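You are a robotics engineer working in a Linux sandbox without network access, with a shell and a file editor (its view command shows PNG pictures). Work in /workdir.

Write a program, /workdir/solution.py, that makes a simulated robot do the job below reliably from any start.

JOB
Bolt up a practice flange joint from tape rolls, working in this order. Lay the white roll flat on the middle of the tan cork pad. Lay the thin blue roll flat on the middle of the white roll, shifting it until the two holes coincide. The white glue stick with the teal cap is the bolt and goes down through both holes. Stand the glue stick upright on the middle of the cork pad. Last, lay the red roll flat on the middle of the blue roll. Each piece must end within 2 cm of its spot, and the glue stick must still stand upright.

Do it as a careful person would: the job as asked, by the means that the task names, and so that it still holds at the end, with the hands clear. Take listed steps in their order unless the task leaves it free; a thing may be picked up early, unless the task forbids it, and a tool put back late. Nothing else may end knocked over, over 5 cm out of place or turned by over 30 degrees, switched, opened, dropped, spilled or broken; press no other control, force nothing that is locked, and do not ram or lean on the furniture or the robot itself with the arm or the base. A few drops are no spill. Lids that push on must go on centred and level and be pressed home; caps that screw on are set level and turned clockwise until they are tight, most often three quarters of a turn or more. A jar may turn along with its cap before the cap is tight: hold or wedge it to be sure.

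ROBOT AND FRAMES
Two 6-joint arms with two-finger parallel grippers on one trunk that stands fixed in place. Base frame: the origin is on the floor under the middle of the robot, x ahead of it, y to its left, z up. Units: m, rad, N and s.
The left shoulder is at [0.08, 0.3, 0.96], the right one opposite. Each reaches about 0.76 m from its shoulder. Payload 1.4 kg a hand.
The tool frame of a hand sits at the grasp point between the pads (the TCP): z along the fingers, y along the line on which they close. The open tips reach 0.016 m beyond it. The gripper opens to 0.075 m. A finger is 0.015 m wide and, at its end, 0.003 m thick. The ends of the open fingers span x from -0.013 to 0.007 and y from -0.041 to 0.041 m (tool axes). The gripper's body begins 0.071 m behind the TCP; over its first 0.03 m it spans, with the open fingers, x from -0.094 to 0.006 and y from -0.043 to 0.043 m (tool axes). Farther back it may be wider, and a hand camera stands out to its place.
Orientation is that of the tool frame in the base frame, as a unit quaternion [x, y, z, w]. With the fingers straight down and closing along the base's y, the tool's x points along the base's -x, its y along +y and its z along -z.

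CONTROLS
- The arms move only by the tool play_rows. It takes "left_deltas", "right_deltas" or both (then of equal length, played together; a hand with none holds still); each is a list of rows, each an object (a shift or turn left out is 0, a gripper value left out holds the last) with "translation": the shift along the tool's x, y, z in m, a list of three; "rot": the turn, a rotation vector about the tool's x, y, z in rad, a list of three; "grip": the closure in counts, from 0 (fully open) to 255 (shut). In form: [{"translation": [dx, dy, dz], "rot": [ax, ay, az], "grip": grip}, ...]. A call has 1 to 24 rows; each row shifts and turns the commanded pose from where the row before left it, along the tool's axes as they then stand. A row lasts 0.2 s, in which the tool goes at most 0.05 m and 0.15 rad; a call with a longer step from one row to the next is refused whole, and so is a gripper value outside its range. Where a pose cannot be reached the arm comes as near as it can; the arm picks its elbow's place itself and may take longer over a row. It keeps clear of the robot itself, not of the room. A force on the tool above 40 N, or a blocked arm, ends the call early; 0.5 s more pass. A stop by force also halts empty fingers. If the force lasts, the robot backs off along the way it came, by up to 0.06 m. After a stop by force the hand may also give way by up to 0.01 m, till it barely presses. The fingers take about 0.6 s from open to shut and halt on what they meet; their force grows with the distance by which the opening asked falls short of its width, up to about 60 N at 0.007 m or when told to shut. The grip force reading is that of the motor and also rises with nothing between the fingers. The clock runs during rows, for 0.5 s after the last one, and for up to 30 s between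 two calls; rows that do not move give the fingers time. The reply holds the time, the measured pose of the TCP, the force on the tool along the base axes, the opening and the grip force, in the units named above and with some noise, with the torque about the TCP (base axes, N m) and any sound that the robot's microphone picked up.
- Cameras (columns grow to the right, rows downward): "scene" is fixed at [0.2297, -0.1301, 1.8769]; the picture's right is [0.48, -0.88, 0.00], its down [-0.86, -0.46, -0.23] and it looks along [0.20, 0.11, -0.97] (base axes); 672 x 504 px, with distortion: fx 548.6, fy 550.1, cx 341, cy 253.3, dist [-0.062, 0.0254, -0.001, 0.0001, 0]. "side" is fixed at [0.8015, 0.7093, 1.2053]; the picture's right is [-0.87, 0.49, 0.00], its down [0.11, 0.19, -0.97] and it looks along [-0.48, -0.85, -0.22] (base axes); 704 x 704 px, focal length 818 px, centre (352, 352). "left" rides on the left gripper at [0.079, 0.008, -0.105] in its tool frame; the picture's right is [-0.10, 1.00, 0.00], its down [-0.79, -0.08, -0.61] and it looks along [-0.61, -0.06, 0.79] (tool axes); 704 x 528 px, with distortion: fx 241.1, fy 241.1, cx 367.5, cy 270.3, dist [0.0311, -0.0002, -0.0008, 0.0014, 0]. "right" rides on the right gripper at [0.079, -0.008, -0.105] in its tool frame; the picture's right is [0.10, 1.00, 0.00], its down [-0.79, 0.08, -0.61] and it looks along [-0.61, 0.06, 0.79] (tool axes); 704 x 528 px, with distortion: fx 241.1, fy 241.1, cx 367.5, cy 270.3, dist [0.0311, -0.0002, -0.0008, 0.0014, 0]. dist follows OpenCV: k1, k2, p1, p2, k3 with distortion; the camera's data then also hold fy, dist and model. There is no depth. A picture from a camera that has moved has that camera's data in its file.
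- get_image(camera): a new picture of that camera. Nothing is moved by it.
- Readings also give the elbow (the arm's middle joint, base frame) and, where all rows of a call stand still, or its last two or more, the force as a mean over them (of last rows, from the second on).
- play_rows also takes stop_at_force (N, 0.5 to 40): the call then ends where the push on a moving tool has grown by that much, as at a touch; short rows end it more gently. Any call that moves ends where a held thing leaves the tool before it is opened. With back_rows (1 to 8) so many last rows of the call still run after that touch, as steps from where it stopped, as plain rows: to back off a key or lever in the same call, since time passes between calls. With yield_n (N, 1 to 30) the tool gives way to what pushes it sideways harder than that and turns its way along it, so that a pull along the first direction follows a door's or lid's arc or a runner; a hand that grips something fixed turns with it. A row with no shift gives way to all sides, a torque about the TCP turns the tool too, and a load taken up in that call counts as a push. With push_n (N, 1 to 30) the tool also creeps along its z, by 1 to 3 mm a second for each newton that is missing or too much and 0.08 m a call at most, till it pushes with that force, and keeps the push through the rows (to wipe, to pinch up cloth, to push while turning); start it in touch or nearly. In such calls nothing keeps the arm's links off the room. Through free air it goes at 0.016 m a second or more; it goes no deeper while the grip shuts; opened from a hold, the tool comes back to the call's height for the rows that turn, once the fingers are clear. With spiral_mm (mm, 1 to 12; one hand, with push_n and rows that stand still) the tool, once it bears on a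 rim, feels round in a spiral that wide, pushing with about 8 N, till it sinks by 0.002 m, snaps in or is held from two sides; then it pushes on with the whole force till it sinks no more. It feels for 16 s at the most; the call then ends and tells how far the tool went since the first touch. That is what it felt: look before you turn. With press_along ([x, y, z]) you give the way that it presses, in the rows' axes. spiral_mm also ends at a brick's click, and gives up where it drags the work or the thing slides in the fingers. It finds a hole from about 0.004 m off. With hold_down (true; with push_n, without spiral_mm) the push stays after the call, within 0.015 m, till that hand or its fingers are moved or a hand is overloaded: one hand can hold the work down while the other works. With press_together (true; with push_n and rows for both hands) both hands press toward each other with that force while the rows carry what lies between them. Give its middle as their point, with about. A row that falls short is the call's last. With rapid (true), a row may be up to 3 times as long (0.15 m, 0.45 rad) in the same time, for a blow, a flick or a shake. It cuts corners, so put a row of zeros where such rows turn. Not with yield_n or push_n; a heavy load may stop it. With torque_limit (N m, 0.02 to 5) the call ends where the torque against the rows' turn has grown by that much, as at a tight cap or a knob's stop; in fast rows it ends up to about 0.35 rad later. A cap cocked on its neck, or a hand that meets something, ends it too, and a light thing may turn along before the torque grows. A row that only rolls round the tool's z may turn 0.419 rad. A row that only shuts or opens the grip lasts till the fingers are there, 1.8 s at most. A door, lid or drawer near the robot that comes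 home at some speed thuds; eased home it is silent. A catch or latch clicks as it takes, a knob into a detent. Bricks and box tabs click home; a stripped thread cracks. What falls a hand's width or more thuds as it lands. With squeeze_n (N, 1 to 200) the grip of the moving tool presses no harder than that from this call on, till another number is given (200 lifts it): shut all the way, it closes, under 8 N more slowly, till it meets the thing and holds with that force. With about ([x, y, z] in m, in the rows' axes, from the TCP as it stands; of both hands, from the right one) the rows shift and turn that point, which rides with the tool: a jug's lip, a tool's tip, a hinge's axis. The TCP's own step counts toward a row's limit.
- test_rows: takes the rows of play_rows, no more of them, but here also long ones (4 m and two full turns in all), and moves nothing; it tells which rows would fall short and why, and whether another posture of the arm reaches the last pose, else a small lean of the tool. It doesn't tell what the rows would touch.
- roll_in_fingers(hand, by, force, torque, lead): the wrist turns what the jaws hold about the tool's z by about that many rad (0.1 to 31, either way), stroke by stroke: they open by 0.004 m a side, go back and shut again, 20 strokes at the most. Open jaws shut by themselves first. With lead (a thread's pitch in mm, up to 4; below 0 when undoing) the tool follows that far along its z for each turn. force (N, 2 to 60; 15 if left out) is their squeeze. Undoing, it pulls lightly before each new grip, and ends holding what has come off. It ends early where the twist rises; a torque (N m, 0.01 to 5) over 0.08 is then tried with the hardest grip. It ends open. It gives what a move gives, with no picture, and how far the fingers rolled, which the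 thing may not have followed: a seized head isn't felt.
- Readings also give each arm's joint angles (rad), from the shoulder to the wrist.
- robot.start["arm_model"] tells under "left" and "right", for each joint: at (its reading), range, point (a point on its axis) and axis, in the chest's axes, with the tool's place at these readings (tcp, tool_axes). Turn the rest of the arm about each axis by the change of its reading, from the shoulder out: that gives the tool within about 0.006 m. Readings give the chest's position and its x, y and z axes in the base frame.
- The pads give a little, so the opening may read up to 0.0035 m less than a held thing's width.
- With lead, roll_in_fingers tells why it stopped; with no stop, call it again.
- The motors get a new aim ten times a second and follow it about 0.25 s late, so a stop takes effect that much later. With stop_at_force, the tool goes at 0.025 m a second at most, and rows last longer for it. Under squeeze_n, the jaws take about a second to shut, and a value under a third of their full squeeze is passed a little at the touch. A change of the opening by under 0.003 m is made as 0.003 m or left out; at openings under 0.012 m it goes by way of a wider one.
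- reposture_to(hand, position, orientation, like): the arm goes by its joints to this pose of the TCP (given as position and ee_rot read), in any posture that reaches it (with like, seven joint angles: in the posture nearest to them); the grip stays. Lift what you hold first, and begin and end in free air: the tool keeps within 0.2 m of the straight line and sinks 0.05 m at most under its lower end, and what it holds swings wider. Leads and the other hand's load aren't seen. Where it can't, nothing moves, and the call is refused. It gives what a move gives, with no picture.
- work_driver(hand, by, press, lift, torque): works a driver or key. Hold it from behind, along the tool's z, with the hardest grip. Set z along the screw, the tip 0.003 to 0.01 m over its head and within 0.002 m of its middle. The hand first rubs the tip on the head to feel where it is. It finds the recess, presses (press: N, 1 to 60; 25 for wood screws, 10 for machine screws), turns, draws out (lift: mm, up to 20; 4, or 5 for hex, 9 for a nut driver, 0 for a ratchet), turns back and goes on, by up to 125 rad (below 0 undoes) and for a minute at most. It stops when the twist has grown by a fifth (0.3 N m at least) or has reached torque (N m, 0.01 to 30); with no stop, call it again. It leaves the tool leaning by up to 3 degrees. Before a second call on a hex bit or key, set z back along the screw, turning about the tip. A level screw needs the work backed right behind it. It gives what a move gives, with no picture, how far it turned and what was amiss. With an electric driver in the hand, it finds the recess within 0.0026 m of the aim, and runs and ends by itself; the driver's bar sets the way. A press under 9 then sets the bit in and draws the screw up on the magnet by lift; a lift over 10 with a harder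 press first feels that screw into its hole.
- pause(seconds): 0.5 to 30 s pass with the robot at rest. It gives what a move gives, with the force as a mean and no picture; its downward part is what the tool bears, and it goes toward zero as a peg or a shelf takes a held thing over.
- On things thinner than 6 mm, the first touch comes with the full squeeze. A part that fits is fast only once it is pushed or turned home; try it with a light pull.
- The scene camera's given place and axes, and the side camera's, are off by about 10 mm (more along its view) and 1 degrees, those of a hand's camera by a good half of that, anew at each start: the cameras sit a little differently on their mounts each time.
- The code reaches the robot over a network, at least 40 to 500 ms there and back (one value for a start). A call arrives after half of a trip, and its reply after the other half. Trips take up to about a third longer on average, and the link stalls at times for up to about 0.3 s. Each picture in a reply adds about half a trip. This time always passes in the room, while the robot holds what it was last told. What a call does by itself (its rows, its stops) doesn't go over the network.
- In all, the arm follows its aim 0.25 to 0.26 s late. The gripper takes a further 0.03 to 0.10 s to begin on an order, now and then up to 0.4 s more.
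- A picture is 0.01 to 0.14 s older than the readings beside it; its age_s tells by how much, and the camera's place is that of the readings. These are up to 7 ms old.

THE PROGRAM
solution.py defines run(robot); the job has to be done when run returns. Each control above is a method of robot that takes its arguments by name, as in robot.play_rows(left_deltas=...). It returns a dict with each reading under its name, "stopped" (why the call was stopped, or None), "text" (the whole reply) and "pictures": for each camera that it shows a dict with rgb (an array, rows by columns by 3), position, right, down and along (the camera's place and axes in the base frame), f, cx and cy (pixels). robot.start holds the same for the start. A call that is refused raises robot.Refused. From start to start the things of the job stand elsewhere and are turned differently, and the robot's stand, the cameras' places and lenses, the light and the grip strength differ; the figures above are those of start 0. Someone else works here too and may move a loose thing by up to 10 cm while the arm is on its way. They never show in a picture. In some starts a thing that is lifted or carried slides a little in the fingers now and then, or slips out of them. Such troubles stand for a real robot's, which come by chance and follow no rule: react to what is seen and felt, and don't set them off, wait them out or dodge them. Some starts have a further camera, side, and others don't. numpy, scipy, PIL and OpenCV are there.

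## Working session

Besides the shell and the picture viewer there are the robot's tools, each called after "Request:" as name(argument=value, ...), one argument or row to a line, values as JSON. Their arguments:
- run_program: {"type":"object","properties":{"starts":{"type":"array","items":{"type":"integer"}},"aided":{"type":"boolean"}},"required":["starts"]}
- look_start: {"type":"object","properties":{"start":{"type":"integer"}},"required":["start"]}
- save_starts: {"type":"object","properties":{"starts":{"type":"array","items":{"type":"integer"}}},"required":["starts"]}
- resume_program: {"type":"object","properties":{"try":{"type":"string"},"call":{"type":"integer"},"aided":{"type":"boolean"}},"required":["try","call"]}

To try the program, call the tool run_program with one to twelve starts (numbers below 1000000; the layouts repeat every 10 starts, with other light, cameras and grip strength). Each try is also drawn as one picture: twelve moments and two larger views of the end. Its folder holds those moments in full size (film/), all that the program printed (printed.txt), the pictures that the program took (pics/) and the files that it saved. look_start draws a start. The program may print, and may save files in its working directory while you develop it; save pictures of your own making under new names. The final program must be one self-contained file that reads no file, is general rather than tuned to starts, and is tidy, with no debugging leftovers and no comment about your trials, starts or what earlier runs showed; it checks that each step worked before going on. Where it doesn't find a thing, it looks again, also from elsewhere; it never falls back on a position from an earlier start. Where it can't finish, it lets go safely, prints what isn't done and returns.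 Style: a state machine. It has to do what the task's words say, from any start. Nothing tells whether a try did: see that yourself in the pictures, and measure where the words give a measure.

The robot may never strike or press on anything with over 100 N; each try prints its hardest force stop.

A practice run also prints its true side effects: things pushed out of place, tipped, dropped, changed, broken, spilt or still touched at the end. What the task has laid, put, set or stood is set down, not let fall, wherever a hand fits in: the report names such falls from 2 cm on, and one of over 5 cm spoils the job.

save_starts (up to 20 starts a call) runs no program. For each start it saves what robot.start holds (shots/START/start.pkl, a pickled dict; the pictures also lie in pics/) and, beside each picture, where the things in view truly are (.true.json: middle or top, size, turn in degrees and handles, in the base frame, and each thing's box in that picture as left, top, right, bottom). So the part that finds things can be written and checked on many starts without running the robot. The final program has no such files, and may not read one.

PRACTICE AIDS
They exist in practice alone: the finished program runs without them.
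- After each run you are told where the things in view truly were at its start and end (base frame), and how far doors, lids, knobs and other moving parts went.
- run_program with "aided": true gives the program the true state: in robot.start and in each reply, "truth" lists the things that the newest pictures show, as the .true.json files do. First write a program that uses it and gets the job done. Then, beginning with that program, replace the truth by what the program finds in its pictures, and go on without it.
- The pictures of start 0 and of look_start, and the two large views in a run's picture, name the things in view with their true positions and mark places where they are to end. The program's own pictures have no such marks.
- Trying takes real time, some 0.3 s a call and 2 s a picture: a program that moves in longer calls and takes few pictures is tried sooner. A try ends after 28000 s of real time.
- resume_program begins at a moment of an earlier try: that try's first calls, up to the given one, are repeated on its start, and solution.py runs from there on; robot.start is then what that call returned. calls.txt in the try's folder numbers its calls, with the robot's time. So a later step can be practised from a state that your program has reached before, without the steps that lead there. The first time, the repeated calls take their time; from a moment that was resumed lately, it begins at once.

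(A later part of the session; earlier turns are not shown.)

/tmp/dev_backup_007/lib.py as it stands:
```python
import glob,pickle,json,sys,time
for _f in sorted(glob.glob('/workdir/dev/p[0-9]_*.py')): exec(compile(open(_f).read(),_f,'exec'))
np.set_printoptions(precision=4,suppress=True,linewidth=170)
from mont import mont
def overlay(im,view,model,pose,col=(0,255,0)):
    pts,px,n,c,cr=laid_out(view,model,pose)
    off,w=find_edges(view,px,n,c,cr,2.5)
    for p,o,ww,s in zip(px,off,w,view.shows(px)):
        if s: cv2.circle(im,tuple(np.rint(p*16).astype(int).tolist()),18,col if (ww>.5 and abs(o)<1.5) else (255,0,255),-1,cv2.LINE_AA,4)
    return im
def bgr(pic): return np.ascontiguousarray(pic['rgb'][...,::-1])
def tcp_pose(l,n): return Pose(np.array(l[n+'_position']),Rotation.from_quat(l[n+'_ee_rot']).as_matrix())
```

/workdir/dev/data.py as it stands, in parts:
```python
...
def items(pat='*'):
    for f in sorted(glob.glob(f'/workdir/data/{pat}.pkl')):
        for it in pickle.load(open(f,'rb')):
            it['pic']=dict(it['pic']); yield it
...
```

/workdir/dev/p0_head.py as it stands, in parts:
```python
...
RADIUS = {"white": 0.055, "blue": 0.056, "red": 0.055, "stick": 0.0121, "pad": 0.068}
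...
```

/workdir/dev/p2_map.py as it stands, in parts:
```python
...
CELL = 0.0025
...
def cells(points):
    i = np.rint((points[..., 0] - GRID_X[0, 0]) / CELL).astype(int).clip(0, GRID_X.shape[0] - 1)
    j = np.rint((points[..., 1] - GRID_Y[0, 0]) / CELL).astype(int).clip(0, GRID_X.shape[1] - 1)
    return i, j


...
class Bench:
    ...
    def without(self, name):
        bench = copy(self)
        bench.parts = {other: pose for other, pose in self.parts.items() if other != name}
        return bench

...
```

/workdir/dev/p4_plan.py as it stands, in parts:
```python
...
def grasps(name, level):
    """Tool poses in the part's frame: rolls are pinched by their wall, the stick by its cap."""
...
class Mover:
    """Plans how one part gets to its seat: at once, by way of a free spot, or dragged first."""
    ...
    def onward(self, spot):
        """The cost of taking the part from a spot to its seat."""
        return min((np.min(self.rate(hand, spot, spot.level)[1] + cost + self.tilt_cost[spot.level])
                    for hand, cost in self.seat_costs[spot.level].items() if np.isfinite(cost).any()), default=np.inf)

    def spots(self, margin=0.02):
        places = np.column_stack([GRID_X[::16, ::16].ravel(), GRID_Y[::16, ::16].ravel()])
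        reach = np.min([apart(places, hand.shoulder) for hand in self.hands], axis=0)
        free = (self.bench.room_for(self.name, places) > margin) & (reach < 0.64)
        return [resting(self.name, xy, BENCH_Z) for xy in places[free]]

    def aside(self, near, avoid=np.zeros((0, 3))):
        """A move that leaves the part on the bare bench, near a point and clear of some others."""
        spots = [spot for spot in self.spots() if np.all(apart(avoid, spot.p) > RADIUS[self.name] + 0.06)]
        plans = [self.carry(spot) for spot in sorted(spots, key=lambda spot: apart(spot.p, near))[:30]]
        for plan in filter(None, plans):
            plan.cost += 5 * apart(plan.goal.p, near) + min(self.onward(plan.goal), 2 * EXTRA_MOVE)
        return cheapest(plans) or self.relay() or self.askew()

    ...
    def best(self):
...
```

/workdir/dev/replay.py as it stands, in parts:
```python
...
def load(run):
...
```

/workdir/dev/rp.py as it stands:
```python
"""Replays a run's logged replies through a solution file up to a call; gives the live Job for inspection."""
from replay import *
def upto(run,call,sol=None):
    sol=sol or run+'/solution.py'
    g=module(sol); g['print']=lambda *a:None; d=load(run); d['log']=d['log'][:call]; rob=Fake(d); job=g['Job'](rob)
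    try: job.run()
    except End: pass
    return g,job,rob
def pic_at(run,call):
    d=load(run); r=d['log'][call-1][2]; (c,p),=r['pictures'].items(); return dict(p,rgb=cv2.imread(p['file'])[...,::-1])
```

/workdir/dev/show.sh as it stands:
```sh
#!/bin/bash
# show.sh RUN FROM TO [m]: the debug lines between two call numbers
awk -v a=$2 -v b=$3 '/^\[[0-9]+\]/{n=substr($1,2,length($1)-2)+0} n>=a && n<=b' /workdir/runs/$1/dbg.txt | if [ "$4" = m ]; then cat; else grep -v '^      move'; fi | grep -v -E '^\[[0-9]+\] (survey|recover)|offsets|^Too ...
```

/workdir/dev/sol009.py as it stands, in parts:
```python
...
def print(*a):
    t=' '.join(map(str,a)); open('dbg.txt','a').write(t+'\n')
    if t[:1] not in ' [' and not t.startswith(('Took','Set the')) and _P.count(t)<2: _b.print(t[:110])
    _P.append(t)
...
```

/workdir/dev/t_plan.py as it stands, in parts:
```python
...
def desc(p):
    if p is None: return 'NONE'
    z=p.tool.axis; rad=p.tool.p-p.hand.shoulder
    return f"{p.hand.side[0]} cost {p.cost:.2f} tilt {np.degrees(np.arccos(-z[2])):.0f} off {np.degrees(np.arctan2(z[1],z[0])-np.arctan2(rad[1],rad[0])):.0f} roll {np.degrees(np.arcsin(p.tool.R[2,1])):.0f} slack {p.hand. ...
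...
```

View /workdir/m.png

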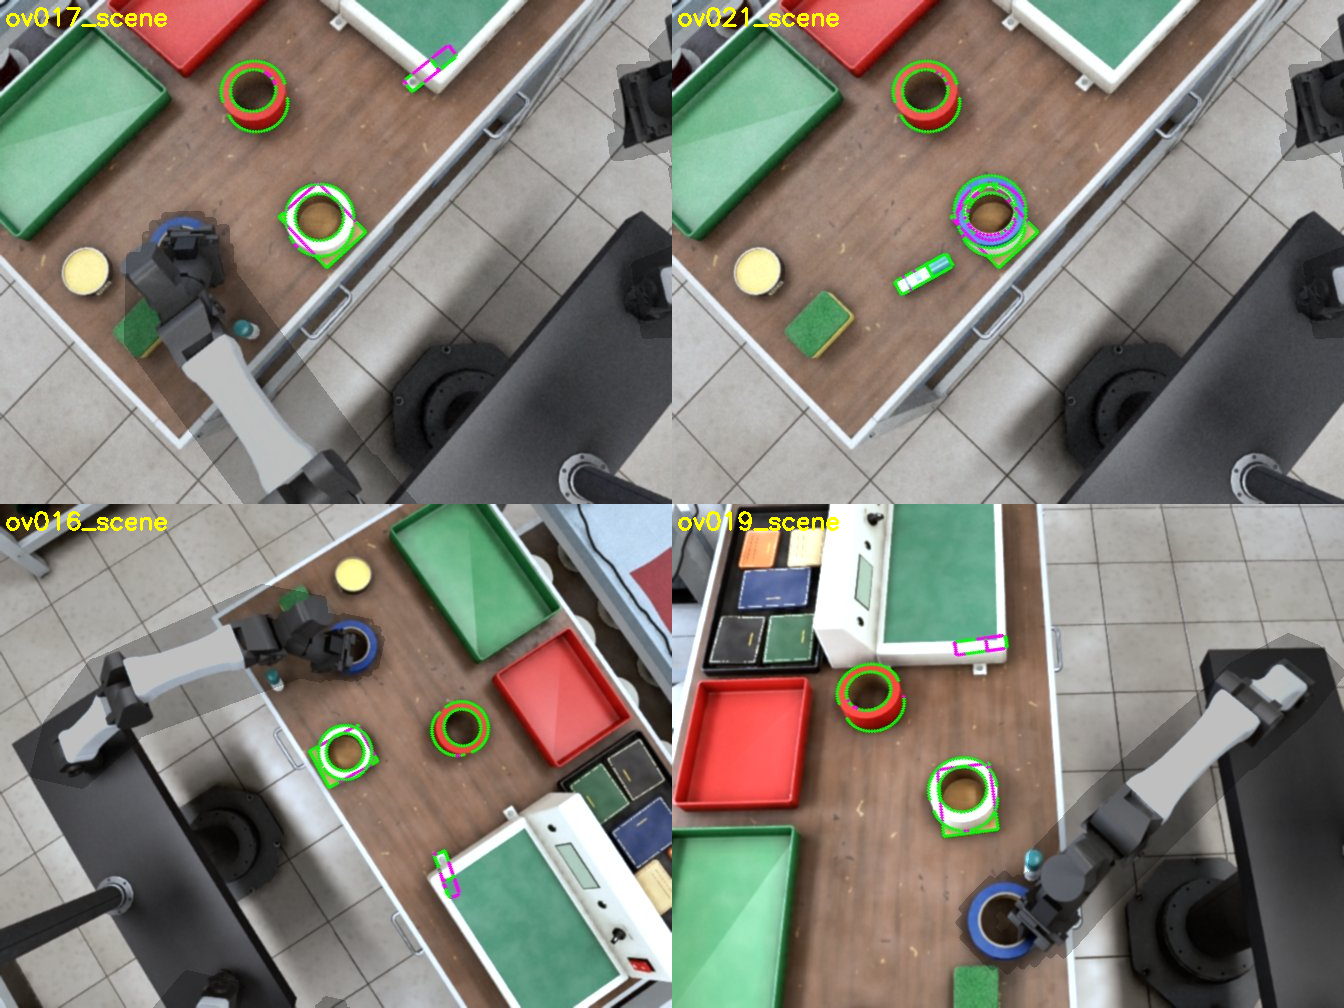

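```bash
cd /workdir && dev/show.sh 010_start3 228 269 m | cut -c1-200 | tail -32; echo; dev/show.sh 010_start3 146 178 m | cut -c1-200
```

```text
[228] pick red right cost 2.14 tilt 59 off -1 roll 0 slack 85 goal [ 685  -94 1005]
    ov61 T red 0.88/99 s0 [0 0 0] | blue 0.96/70 s0 | white 0.85/65 s1 do [-1 -2  2] [-0.5  0.5 -0.2]
      move 1 calls err [-1 -1 -3] [-0.5  0.6  0.1] w 0.0437 droop [  0  -3   9 -12   2   5]
    ov62 T red 0.91/98 s0 [0 0 0] | white 0.94/78 s1 | blue 0.99/70 s0 do [0 0 0] [ 0.1 -0.1 -0.1]
      move 2 calls err [-1  0 -1] [0.3 0.5 0.1] w 0.0437 droop [  0  -1  10 -12  -4  -2]
    ov63 T red 0.84/69 s0 [ 0 -1  0] | white 0.96/56 s1 | pad 0.83/35 s0 do [0 1 0] [ 0.1 -0.1 -0.1]
      move 2 calls err [ 1 -2 -1] [ 0.  -0.1 -0.1] w 0.0209 droop [  2 -23  10 -28  -6   0]
    ov held red 0.86/62 s1 [ 5  3 -2] [ 1.7 -4.5  0. ] w 0.0209
    ov64 map {'pad': [675, -93, 904], 'white': [680, -93, 932], 'blue': [685, -94, 968], 'stick': [679, -94, 956]} miss {'white': 4.2, 'blue': 5.5, 'stick': 3.9}
[241] place red right cost 3.47 tilt 54 off 13 roll -1 slack 21 goal [ 685  -94 1005]
    ov held red 0.86/62 s0 [0 0 0] [ 0. -0. -0.] w 0.0205
    ov65 T blue 0.86/65 s1 [ 0  0 -1] | stick 0.78/31 s0 | white 0.00/13 s0 ** do [ 6  3 10] [ 1.  -1.9  0.4]
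Trouble: the right hand is held up.
      move 1 calls err [ -1  -2 -10] [-0.5  1.4 -0.2] w 0.0205 droop [  1 -37  52 -58  -1  -5]
    ov66 map {'pad': [675, -93, 904], 'white': [680, -93, 932], 'blue': [685, -94, 968], 'stick': [642, -384, 913, 91]} miss {'white': 4.2, 'blue': 5.1}
[249] place red right cost 2.16 tilt 54 off 14 roll -1 slack 36 goal [640  60 924]
    ov held red 0.96/62 s0 [1 1 0] [ 1.4 -1.7  0. ] w 0.0198
    ov67 pad 0.00/0 s0 ** | white 0.00/0 s0 ** | blue 0.00/0 s0 ** do [0 0 0] [0. 0. 0.]
      move 2 calls err [1 0 0] [ 0.  -0.4 -0.1] w 0.0198 droop [  1 -15  13 -31  -1  -4]
    ov held red 0.94/62 s0 [0 0 0] [ 0.1 -0.3  0. ] w 0.0198
    ov68 pad 0.00/0 s0 ** | white 0.00/0 s0 ** | blue 0.00/0 s0 ** do [0 0 0] [0. 0. 0.]
      move 4 calls err [1 2 5] [ 0.2 -0.6  0.2] w 0.0198 droop [  0   5  27 -17   1   4]
    ov held red 0.97/62 s0 [0 0 0] [-0.3 -0.1 -0. ] w 0.0198
    ov69 pad 0.00/0 s0 ** | white 0.00/0 s0 ** | blue 0.00/0 s0 ** do [0 0 0] [0. 0. 0.]
      move 4 calls err [3 2 7] [ 0.4 -1.   0.3] w 0.0194 droop [ 1 19 55 50  1 15]
      touch 1 calls at [ 3  2 10] hold [ 13 -43  14] lean 2.2
      move 2 calls err [ 1 -1  3] [ 0.2 -0.4 -0.5] w 0.0395 droop [  1 -12  20  -7   5   0]
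    ov70 map {'pad': [675, -93, 904], 'white': [680, -93, 932], 'blue': [666, -75, 968], 'stick': [669, -83, 961, 40], 'red': [608, 45, 924]} miss {'white': 4.2, 'blue': 22.9}
Trouble: no way to bring the blue roll to its place.
    ov71 map {'pad': [675, -93, 904], 'white': [680, -93, 932], 'blue': [666, -75, 968], 'stick': [672, -86, 955, 28], 'red': [608, 45, 924]} miss {'white': 4.2, 'blue': 22.9}

[146] drag red right cost 21.69 tilt 70 off -13 roll 28 slack 5 goal [ 729 -262  924]
    ov39 T red 0.87/103 s0 [0 0 0] | pad 0.00/0 s0 ** | white 0.00/0 s0 ** do [-3 -2  1] [-0.9  2.5 -0.2]
      move 2 calls err [ 0  1 -3] [0.2 0.  0.2] w 0.0 droop [-2 -4  1 -4 -4 -4]
    ov40 T red 0.88/88 s0 [0 0 0] | pad 0.00/0 s0 ** | white 0.00/0 s0 ** do [0 0 0] [-0.1  0.1  0. ]
      move 2 calls err [-1  0 -2] [0. 0. 0.] w 0.0 droop [ 3  0  6 -3 -3 -2]
    ov41 T red 0.90/78 s0 [0 0 0] | pad 0.00/0 s0 ** | white 0.00/0 s0 ** do [0 0 0] [-0.1  0.1  0. ]
      move 1 calls err [ 0  3 -3] [-0.3  0.4 -0. ] w 0.0 droop [-4 -5  7 -6  5 -1]
Drew the red roll nearer.
    ov42 map {'red': [820, -281, 924], 'pad': [675, -93, 904], 'white': [680, -93, 932], 'blue': [685, -94, 968], 'stick': [679, -94, 956]} miss {'white': 4.2, 'blue': 5.6, 'stick': 3.5}
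[162] drag red right cost 11.62 tilt 58 off -24 roll 58 slack 5 goal [ 728 -241  924]
    ov43 T red 0.92/129 s0 [ 0 -1  0] | pad 0.00/0 s0 ** | white 0.00/0 s0 ** do [1 6 0] [0.9 0.8 0.5]
      move 2 calls err [1 0 3] [-0.  -0.6  0.1] w 0.0 droop [ -2 -13  -3   5   6  -2]
    ov44 T red 0.95/136 s0 [0 1 0] | pad 0.00/0 s0 ** | white 0.00/0 s0 ** do [ 0 -1  0] [ 0.1  0.2 -0.1]
      move 3 calls err [ 1 -1 -2] [ 0.2  0.1 -0.3] w 0.0 droop [ -4 -12  25 -14   2  -6]
    ov45 T red 0.91/115 s0 [ 0 -1  0] | pad 0.00/0 s0 ** | white 0.00/0 s0 ** do [ 0  2 -1] [ 0.  -0.1 -0.8]
      move 1 calls err [-3 -1 -3] [-0.2  0.3 -0.4] w 0.0 droop [ -6  -8  10 -11  10 -10]
Drew the red roll nearer.
    ov46 map {'red': [728, -246, 924], 'pad': [675, -93, 904], 'white': [680, -93, 932], 'blue': [685, -94, 968], 'stick': [679, -94, 956]} miss {'white': 4.2, 'blue': 5.5, 'stick': 3.6}
```

```bash
cd /workdir && dev/show.sh 010_start8 60 150 | cut -c1-200 | head -50; echo;  dev/show.sh 010_start9 30 52 | cut -c1-200 | head -14
```

```text
    ov15 map {'red': [707, -158, 924], 'stick': [674, 177, 948], 'pad': [547, -54, 904], 'white': [551, -51, 932]} miss {'white': 5.5}
[64] place blue left cost 0.18 tilt 50 off 13 roll 1 slack 46 goal [551 -51 968]
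    ov held blue 0.97/59 s0 [0 0 0] [-0.2  0.1 -0. ] w 0.0182
    ov16 T white 0.85/117 s0 [0 0 0] | pad 0.95/45 s0 | stick 0.97/44 s1 do [-4 -2 -1] [-0.9  0.2 -0.1]
    ov held blue 0.98/59 s0 [0 0 0] [-0.1 -0.1  0. ] w 0.0182
    ov17 T white 0.84/111 s0 [0 1 0] | pad 0.95/46 s0 | stick 0.88/56 s0 do [ 0 -1  0] [-0.  -0.1 -0.1]
    ov held blue 0.98/59 s0 [0 0 0] [-0.1 -0.1  0. ] w 0.0182
    ov18 T white 0.91/82 s0 [0 0 0] | pad 0.91/50 s1 | stick 0.91/50 s0 do [ 0 -1  0] [ 0.  -0.  -0.1]
      touch 2 calls at [ 4 -2  0] hold [  7 -47  14] lean 1.5
    ov19 map {'red': [707, -158, 924], 'stick': [674, 178, 948], 'pad': [547, -54, 904], 'white': [552, -50, 932], 'blue': [555, -54, 968]} miss {'white': 6.7, 'blue': 4.9}
[82] pick stick left cost 1.87 tilt 65 off 1 roll 0 slack 67 goal [547 -54 956]
    ov20 T stick 0.81/82 s0 [0 0 0] | red 0.89/44 s0 | pad 0.00/0 s0 ** do [3 3 2] [ 0.2 -0.6  0.4]
    ov21 T stick 0.82/86 s0 [0 0 0] | red 0.90/50 s0 | pad 0.00/0 s0 ** do [0 0 0] [ 0.1 -0.   0. ]
    ov22 T stick 0.90/86 s0 [0 1 0] | red 0.95/38 s0 | pad 0.00/0 s0 ** do [-1 -1  0] [ 0.  -0.1 -0.1]
    ov held stick 0.86/68 s0 [-1 -3  1] [2.1 1.6 0. ] w 0.0238
    ov23 map {'red': [707, -158, 924], 'pad': [547, -54, 904], 'white': [552, -50, 932], 'blue': [555, -54, 968]} miss {'white': 6.7, 'blue': 4.9}
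[95] place stick left cost 1.28 tilt 67 off -19 roll -2 slack 80 goal [547 -54 956]
    ov held stick 0.82/68 s0 [0 0 0] [ 0.1 -0.  -0. ] w 0.0238
    ov24 T blue 0.97/91 s0 [1 0 0] | red 0.81/63 s0 | white 0.54/15 s0 ** do [-3  1 -2] [0.3 1.5 0.1]
    ov25 held stick 0.35/7 s0 ** [1 0 0] [ 0.  -0.2 -0. ] w 0.0238
    ov26 T blue 0.99/62 s0 [0 0 0] | white 0.93/58 s0 | pad 0.81/24 s0 do [-1  0  0] [ 0.  -0.1 -0.1]
      touch 1 calls at [ 1 -1  0] hold [35  1 17] lean 0.9
    ov27 map {'red': [707, -158, 924], 'pad': [547, -54, 904], 'white': [552, -50, 932], 'blue': [555, -54, 968], 'stick': [549, -54, 956, 10]} miss {'white': 6.7, 'blue': 4.9}
[107] pick stick right cost 2.53 tilt 50 off -12 roll 10 slack 98 goal [547 -54 956]
    ov28 blue 0.85/133 s0 | white 0.66/60 s0 | red 0.85/115 s0 | T stick 0.69/33 s0 [1 1 2] do [0 1 1] [ 0.6 -0.3  0.3]
    ov29 blue 0.85/136 s0 | white 0.71/63 s0 | red 0.84/117 s0 | T stick 0.70/37 s0 [ 1 -1  1] do [0 0 0] [ 0.1 -0.1  0. ]
    ov30 blue 0.88/88 s1 | white 0.81/70 s0 | pad 0.92/42 s0 | T stick 0.77/29 s0 [ 0  0 -2] do [ 0 -1 -1] [ 0.1 -0.1  0.1]
    ov held stick 0.88/69 s0 [-1 -2  1] [0.4 3.7 0.2] w 0.0238
    ov31 map {'red': [707, -158, 924], 'pad': [547, -54, 904], 'white': [552, -50, 932], 'blue': [555, -54, 968]} miss {'white': 6.7, 'blue': 4.8}
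[118] place stick right cost 1.29 tilt 52 off 14 roll 0 slack 93 goal [547 -54 956]
    ov held stick 0.93/68 s0 [ 0 -1  1] [ 0.8  0.1 -0. ] w 0.0238
    ov32 T blue 0.96/104 s0 [0 0 0] | red 0.93/110 s0 | white 0.69/18 s0 do [-2  1  0] [-0.5  0.7  0.3]
    ov held stick 0.92/68 s0 [0 0 0] [ 0.2 -0.3  0. ] w 0.0238
    ov33 T blue 0.97/103 s0 [0 1 0] | red 0.90/110 s0 | white 0.65/17 s0 do [ 1 -1  0] [-0.1  0.1 -0.1]
    ov held stick 0.94/68 s0 [0 0 0] [ 0.5 -0.2 -0. ] w 0.0238
    ov34 T blue 0.96/98 s0 [ 1 -1  0] | red 0.90/105 s0 | white 0.74/17 s0 do [0 1 0] [0. 0. 0.]
    ov held stick 0.62/15 s0 [0 0 0] [-0.2 -0.1  0. ] w 0.0238
    ov35 T blue 0.90/84 s0 [0 0 0] | white 0.88/58 s0 | red 0.95/90 s0 do [0 0 0] [-0. -0. -0.]
      touch 1 calls at [1 0 0] hold [26 -1 30] lean 0.7
    ov36 map {'red': [707, -158, 924], 'pad': [547, -54, 904], 'white': [552, -50, 932], 'blue': [555, -54, 968], 'stick': [551, -47, 956, 11]} miss {'white': 6.7, 'blue': 4.9}
[138] pick stick right cost 2.40 tilt 50 off -16 roll 11 slack 93 goal [547 -54 956]
    ov37 blue 0.85/135 s0 | white 0.75/57 s1 | red 0.80/111 s0 | T stick 0.57/36 s0 [1 0 2] do [2 0 1] [ 0.4 -0.8 -0.1]
    ov38 blue 0.82/137 s0 | white 0.76/61 s0 | red 0.77/113 s0 | T stick 0.61/41 s0 [0 0 0] do [0 0 0] [ 0.1 -0.  -0.1]
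    ov39 blue 0.90/87 s0 | white 0.86/71 s0 | pad 0.89/49 s0 | T stick 0.42/30 s0 ** [ 0  1 -1] do [0 0 0] [ 0. -0. -0.]
    ov held stick 0.83/70 s0 [-1 -1  0] [-1.5  2.7  0.5] w 0.0241

    ov9 map {'red': [811, -195, 924], 'stick': [576, 200, 948], 'blue': [630, 86, 912], 'pad': [617, -44, 904]} miss {}
[34] place white right cost 0.67 tilt 51 off -15 roll 3 slack 40 goal [617 -44 932]
    ov held white 0.72/61 s0 [0 0 0] [-0.5 -0.3  0. ] w 0.0193
    ov10 red 0.96/106 s0 | T pad 1.00/38 s0 [0 0 0] | blue 0.97/35 s0 do [ 0  2 -2] [-0.4  0.   0.2]
    ov held white 0.79/61 s0 [0 0 0] [ 0.2 -0.2  0. ] w 0.0193
    ov11 T pad 0.75/36 s1 [-2  0  0] | red 0.92/76 s1 | blue 0.69/14 s1 do [2 0 0] [-0.   0.3  0.1]
      touch 1 calls at [3 1 2] hold [16 42 14] lean 1.2
    ov12 map {'red': [811, -195, 924], 'stick': [576, 200, 948], 'blue': [630, 86, 912], 'pad': [615, -44, 904], 'white': [617, -43, 932]} miss {'white': 1.7}
Trouble: no way to bring the blue roll to its place.
    ov13 map {'red': [811, -195, 924], 'stick': [576, 200, 948], 'blue': [630, 86, 912], 'pad': [615, -44, 904], 'white': [617, -43, 932]} miss {'white': 1.7}
Trouble: no way to bring the blue roll to its place.
    ov14 map {'red': [811, -195, 924], 'stick': [576, 200, 948], 'blue': [630, 86, 912], 'pad': [615, -44, 904], 'white': [617, -43, 932]} miss {'white': 1.7}
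Trouble: no way to bring the blue roll to its place.
    ov15 map {'red': [811, -195, 924], 'stick': [576, 200, 948], 'blue': [630, 86, 912], 'pad': [615, -44, 904], 'white': [617, -43, 932]} miss {'white': 1.7}
```

```bash
cd /workdir/dev && cat > calls.py <<'EOF'
"""calls.py RUN FROM TO"""
import sys,pickle,numpy as np
np.set_printoptions(precision=3,suppress=True,linewidth=200)
d=pickle.load(open(f'/workdir/runs/{sys.argv[1]}/log.pkl','rb'))
for i in range(int(sys.argv[2]),int(sys.argv[3])+1):
    n,k,r=d['log'][i-1]
    if n=='get_image': print(i,n,k['camera']); continue
    s='left' if 'left_deltas' in k else 'right'
    rows=k.get(s+'_deltas',[])
    print(i,n[:5],s[0],len(rows),'g',rows[-1].get('grip') if rows else '',{a:b for a,b in k.items() if 'deltas' not in a} or '',f"t {r['clock']:.1f}",r[s+'_position'],'w',r[s+'_width'],r[s+'_gripper_force'],'F',r[s+'_wrist_force'],'q',np.array(r[s+'_joint angles'])[[1,3,4]],(r['stopped'] or '')[:60],[l[:90] for l in r['text'].split('\n') if 'heard' in l or 'reach' in l or 'short' in l] or '')
EOF
python calls.py 010_start3 110 116; python calls.py 010_start3 238 249; python calls.py 010_start3 281 285
cat > /tmp/a.py <<'EOF'
import sys; sys.path.insert(0,'/workdir/dev')
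from rp import *
g,job,rob=upto('/workdir/runs/010_start9',int(sys.argv[1])); globals().update({k:v for k,v in g.items() if k not in('print','run','__name__')})
b,H=job.bench,job.hands
from t_plan import desc
print({k:p.p.round(3) for k,p in b.parts.items()},[h.offset.round(3) for h in H])
for bb,t in ((b,'all'),(b.without('stick'),'nostick'),(b.without('white'),'nowhite')):
    m=Mover(bb,H,'blue'); print(t,[np.round(m.picks[h][1].min(),2) for h in H],[m.seat_costs[True][h].min().round(2) for h in H],len(m.spots()),desc(m.best()))
m=Mover(b,H,'stick'); print([np.round(m.picks[h][1].min(),2) for h in H],desc(m.aside(b.parts['stick'].p)))
im=np.dstack([b.thing_gaps[0][0]==0,b.thing_gaps[1][0]==0,b.edge_gap<0]).astype(np.uint8)*200
for k,p in b.parts.items(): i,j=cells(p.p); cv2.circle(im,(int(j),int(i)),int(RADIUS[k]/CELL),(255,255,255),1)
cv2.imwrite('/workdir/m.png',np.hstack([im[::-1,::-1].copy(),cv2.resize(cv2.imread('/workdir/runs/010_start9/ov012_scene.jpg'),(453,340))]))
EOF
grep -n -m3 -B1 "Trouble" ../runs/010_start9/dbg.txt | cut -c1-60; grep -m1 -A1 Trouble ../runs/010_start9/dbg.txt | tail -1;  OMP_NUM_THREADS=1 python /tmp/a.py 48
```

```text
110 play_ r 1 g 99  t 210.5 [0.5442, 0.0175, 0.9783] w 0.0464 0.1 F [4.2, 1.9, -2.1] q [0.489 1.574 0.   ]  
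111 play_ r 1 g 99  t 211.5 [0.5439, 0.0191, 0.9795] w 0.0464 0.1 F [0.0, 0.2, -2.4] q [0.487 1.573 0.   ]  
112 play_ r 1 g 255 {'squeeze_n': 35} t 213.3 [0.5437, 0.0196, 0.9798] w 0.0239 31.5 F [2.6, 1.1, 0.2] q [0.487 1.573 0.   ]  
113 play_ r 2 g 255  t 215.5 [0.5453, 0.0185, 1.0032] w 0.0 12.4 F [-3.6, -2.7, -1.6] q [0.471 1.501 0.086] stopped in row 2 (right hand): the held thing left the tool; 
114 pause r 0 g  {'seconds': 1.0} t 217.2 [0.5452, 0.0187, 1.0034] w 0.0 12.9 F [0.4, -0.3, -0.4] q [0.471 1.501 0.086]  
115 play_ r 8 g 255  t 218.0 [0.545, 0.0186, 1.0038] w 0.0 12.9 F [0.9, 0.5, -2.4] q [0.469 1.501 0.087] stopped in row 1 (right hand): the held thing left the tool; 
116 play_ r 23 g 255  t 223.6 [0.2636, -0.4422, 1.0028] w 0.0 13.4 F [-2.0, 1.6, -2.3] q [-0.028  1.749  1.304]  
238 play_ r 3 g 255  t 449.8 [0.6504, -0.2308, 0.938] w 0.0209 53.7 F [4.8, 0.1, -2.5] q [0.651 1.379 0.173]  
239 play_ r 2 g 255  t 451.1 [0.6552, -0.234, 0.9524] w 0.0209 53.7 F [2.1, 0.8, -2.4] q [0.634 1.379 0.148]  
240 get_image right
241 get_image scene
242 play_ r 24 g 255  t 459.6 [0.6255, -0.0767, 1.0592] w 0.0205 53.8 F [-9.9, -2.2, -5.8] q [0.742 0.756 0.688]  
243 play_ r 1 g 255  t 460.6 [0.6303, -0.0752, 1.0467] w 0.0205 53.4 F [-3.3, -0.4, -3.0] q [0.902 0.473 0.878]  
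244 get_image right
245 play_ r 1 g 255  t 462.7 [0.6279, -0.0769, 1.0425] w 0.0205 53.6 F [9.9, 4.3, 2.2] q [0.831 0.63  0.787]  
246 play_ r 1 g 255  t 463.8 [0.6261, -0.0777, 1.0587] w 0.0205 54.1 F [-4.2, -1.7, -1.9] q [0.862 0.506 0.873]  
247 pause r 0 g  {'seconds': 1.0} t 465.6 [0.6269, -0.0784, 1.055] w 0.0205 54.1 F [-0.2, 0.3, 0.4] q [0.871 0.499 0.878]  
248 play_ r 1 g 255  t 467.0 [0.6262, -0.08, 1.0446] w 0.0205 53.9 F [8.1, 2.7, 2.6] q [0.888 0.492 0.895]  
249 get_image scene
281 play_ l 1 g 255 {'squeeze_n': 35} t 528.9 [0.6096, -0.0968, 1.0104] w 0.0213 31.6 F [-3.9, 2.6, 0.7] q [ 0.766  1.267 -0.29 ]  
282 play_ l 12 g 255  t 532.0 [0.6088, -0.0942, 1.0822] w 0.0156 0.2 F [-6.4, 6.4, -4.0] q [0.745 0.981 0.054]  
283 play_ l 2 g 255  t 533.5 [0.6105, -0.0949, 1.0884] w 0.0 41.8 F [0.3, 0.3, -0.5] q [0.745 0.979 0.035] stopped in row 1 (left hand): the held thing left the tool;  
284 pause r 0 g  {'seconds': 1.0} t 535.2 [0.2643, -0.441, 0.9991] w 0.0395 0.2 F [-0.7, 0.1, 0.3] q [-0.023  1.759  1.295]  
285 play_ l 9 g 255  t 537.8 [0.5837, -0.0814, 1.1378] w 0.0 41.9 F [5.6, -4.7, 1.3] q [0.602 1.045 0.084]  
40-    ov12 map {'red': [811, -195, 924], 'stick': [576, 200
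41:Trouble: no way to bring the blue roll to its place.
--
44-    ov13 map {'red': [811, -195, 924], 'stick': [576, 200
45:Trouble: no way to bring the blue roll to its place.
--
48-    ov14 map {'red': [811, -195, 924], 'stick': [576, 200
49:Trouble: no way to bring the blue roll to its place.
[49] recover
diverged at 48 get_image
{'red': array([ 0.811, -0.195,  0.924]), 'stick': array([0.576, 0.2  , 0.948]), 'blue': array([0.63 , 0.086, 0.912]), 'pad': array([ 0.615, -0.044,  0.904]), 'white': array([ 0.619, -0.043,  0.932])} [array([-0.008, -0.019,  0.005, -0.034, -0.013, -0.007]), array([-0.003, -0.019,  0.001,  0.015,  0.003, -0.033])]
all [np.float64(0.79), np.float64(inf)] [np.float64(0.33), np.float64(0.26)] 4 NONE
nostick [np.float64(0.67), np.float64(inf)] [np.float64(0.33), np.float64(0.26)] 5 NONE
nowhite [np.float64(0.68), np.float64(inf)] [np.float64(0.03), np.float64(0.0)] 4 NONE
[np.float64(0.0), np.float64(inf)] l cost 1.33 tilt 45 off -1 roll -0 slack 74 goal [0.6  0.18]Traceback (most recent call last):
  File "/tmp/a.py", line 12, in <module>
    cv2.imwrite('/workdir/m.png',np.hstack([im[::-1,::-1].copy(),cv2.resize(cv2.imread('/workdir/runs/010_start9/ov012_scene.jpg'),(453,340))]))
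                                 ~~~~~~~~~^^^^^^^^^^^^^^^^^^^^^^^^^^^^^^^^^^^^^^^^^^^^^^^^^^^^^^^^^^^^^^^^^^^^^^^^^^^^^^^^^^^^^^^^^^^^^^^^^^^^^
    return _nx.concatenate(arrs, 1, dtype=dtype, casting=casting)
           ~~~~~~~~~~~~~~~^^^^^^^^^^^^^^^^^^^^^^^^^^^^^^^^^^^^^^^
ValueError: all the input array dimensions except for the concatenation axis must match exactly, but along dimension 0, the array at index 0 has size 341 and the array at index 1 has size 340
```

View /workdir/m.png

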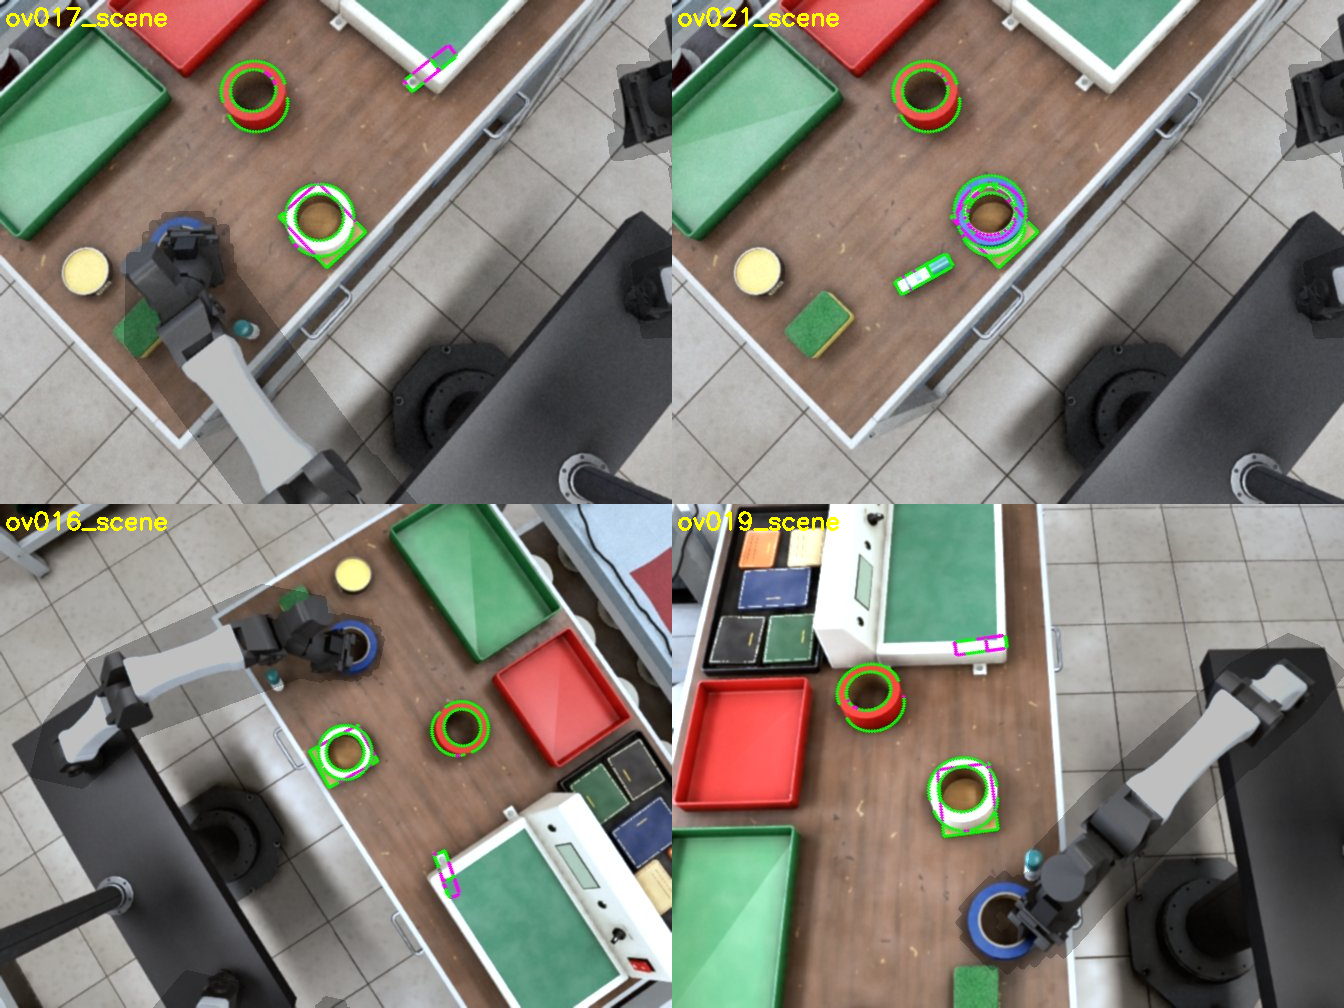

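```bash
cd /workdir/dev && python calls.py 010_start3 187 191 | cut -c1-150;  python calls.py 010_start3 211 214| cut -c1-150; python calls.py 010_start3 236 239| cut -c1-150; python calls.py 010_start3 77 81| cut -c1-150; python calls.py 009_start3 76 86| cut -c1-150; echo; python calls.py 009_start4 124 128| cut -c1-150
sed -i 's/(453,340)/(453,341)/' /tmp/a.py; cat >> /tmp/a.py <<'EOF'
m=Mover(b,H,'blue'); t=np.degrees(grasps('blue',True)[1]); 
for h in H: print(h.side,'pick',t[np.isfinite(m.picks[h][1])],'seat',t[np.isfinite(m.seat_costs[True][h])].min())
print([s.p[:2] for s in m.spots()],[m.onward(s) for s in m.spots()])
EOF
OMP_NUM_THREADS=1 python /tmp/a.py 48 | tail -5
```

```text
187 get_image right
188 play_ r 1 g 255 {'squeeze_n': 200} t 362.4 [0.6914, -0.2164, 0.9347] w 0.0198 54.0 F [-3.7, -0.4, 1.5] q [0.819 1.148 0.182]  
189 play_ r 3 g 255  t 363.9 [0.6834, -0.2166, 0.9404] w 0.0175 53.6 F [3.9, -0.2, -2.6] q [0.819 1.089 0.298]  
190 play_ r 2 g 255  t 365.1 [0.6842, -0.2161, 0.9493] w 0.0163 53.9 F [0.9, 0.5, -5.6] q [0.808 1.08  0.305]  
191 get_image right
211 play_ r 1 g 255 {'squeeze_n': 200} t 404.6 [0.6551, -0.2283, 0.9324] w 0.0194 53.5 F [-4.0, -1.6, -0.1] q [0.651 1.436 0.065]  
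212 play_ r 3 g 255  t 406.0 [0.6494, -0.2305, 0.9399] w 0.0171 54.0 F [-0.7, -0.1, -3.7] q [0.641 1.396 0.154]  
213 play_ r 2 g 255  t 407.2 [0.6532, -0.2293, 0.9519] w 0.0167 54.4 F [1.4, 0.2, -3.9] q [0.637 1.361 0.18 ]  
214 get_image right
236 get_image right
237 play_ r 1 g 255 {'squeeze_n': 200} t 448.3 [0.6545, -0.2307, 0.9314] w 0.0224 53.8 F [-3.5, 1.0, 0.7] q [0.653 1.431 0.079]  
238 play_ r 3 g 255  t 449.8 [0.6504, -0.2308, 0.938] w 0.0209 53.7 F [4.8, 0.1, -2.5] q [0.651 1.379 0.173]  
239 play_ r 2 g 255  t 451.1 [0.6552, -0.234, 0.9524] w 0.0209 53.7 F [2.1, 0.8, -2.4] q [0.634 1.379 0.148]  
77 play_ r 7 g 105  t 152.5 [0.5453, 0.1208, 0.9184] w 0.0429 0.0 F [-5.3, -3.7, 0.2] q [0.941 0.913 0.407]  
78 get_image right
79 play_ r 1 g 255 {'squeeze_n': 200} t 154.5 [0.5474, 0.1221, 0.9201] w 0.0182 53.9 F [-6.1, -5.5, -0.6] q [0.944 0.908 0.4  ]  
80 play_ r 2 g 255  t 155.7 [0.5435, 0.1195, 0.9281] w 0.0182 54.2 F [-7.7, -5.2, -2.0] q [0.963 0.815 0.513]  
81 play_ r 3 g 255  t 157.1 [0.547, 0.123, 0.9416] w 0.0182 53.8 F [8.7, 7.1, 0.4] q [0.96  0.785 0.515]  
76 get_image right
77 play_ r 1 g 105  t 139.6 [0.5484, 0.123, 0.9193] w 0.0422 0.2 F [3.6, 2.7, 1.0] q [0.956 0.883 0.414]  
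78 play_ r 1 g 255 {'squeeze_n': 200} t 140.8 [0.5486, 0.124, 0.9194] w 0.0186 54.0 F [-2.6, -2.6, -0.7] q [0.958 0.883 0.41 ]  
79 play_ r 2 g 255  t 142.2 [0.5415, 0.119, 0.9265] w 0.0186 53.5 F [3.1, 0.8, -1.4] q [0.96  0.822 0.518]  
80 play_ r 3 g 255  t 143.7 [0.5491, 0.1243, 0.9457] w 0.0186 53.9 F [9.8, 8.2, 1.7] q [0.962 0.773 0.513]  
81 play_ r 1 g 255  t 144.8 [0.5444, 0.1214, 0.9317] w 0.0186 53.6 F [-5.3, -5.9, -4.2] q [0.96  0.812 0.506]  
82 play_ r 2 g 255  t 146.0 [0.5484, 0.1227, 0.9464] w 0.0186 54.2 F [10.3, 8.0, 1.1] q [0.955 0.78  0.517]  
83 get_image right
84 get_image scene
85 play_ r 24 g 255  t 154.7 [0.617, -0.0723, 1.0003] w 0.0182 53.8 F [-8.1, -3.2, -4.5] q [0.714 0.991 0.552]  
86 play_ r 3 g 255  t 156.2 [0.621, -0.0773, 0.9978] w 0.0182 53.8 F [-5.4, -1.9, -3.0] q [0.778 0.874 0.644]  

124 play_ r 1 g 105  t 198.5 [0.7162, -0.2863, 0.9428] w 0.0441 0.1 F [-10.1, 0.3, -1.4] q [0.867 1.059 0.175]  
125 play_ r 1 g 255 {'squeeze_n': 200} t 199.5 [0.716, -0.2862, 0.944] w 0.0237 53.2 F [-0.1, -0.5, 0.4] q [0.867 1.052 0.183]  
126 play_ r 3 g 255  t 200.7 [0.7128, -0.2874, 0.9541] w 0.0237 52.7 F [-12.5, -0.4, -4.6] q [0.867 0.998 0.265]  
127 play_ r 2 g 255  t 201.7 [0.7175, -0.288, 0.961] w 0.0237 52.9 F [-1.7, 1.0, -2.8] q [0.866 0.995 0.239]  
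128 get_image right
nowhite [np.float64(0.68), np.float64(inf)] [np.float64(0.03), np.float64(0.0)] 4 NONE
[np.float64(0.0), np.float64(inf)] l cost 1.33 tilt 45 off -1 roll -0 slack 74 goal [0.6  0.18]
left pick [41. 44. 47. 50. 53. 41. 44. 47. 50. 53.] seat 56.0
right pick [] seat 50.0
[array([ 0.64, -0.22]), array([0.64, 0.1 ]), array([ 0.68, -0.22]), array([ 0.68, -0.18])] [np.float64(1.997636542695035), np.float64(inf), np.float64(2.0263890714408674), np.float64(2.0084991732705375)]
```

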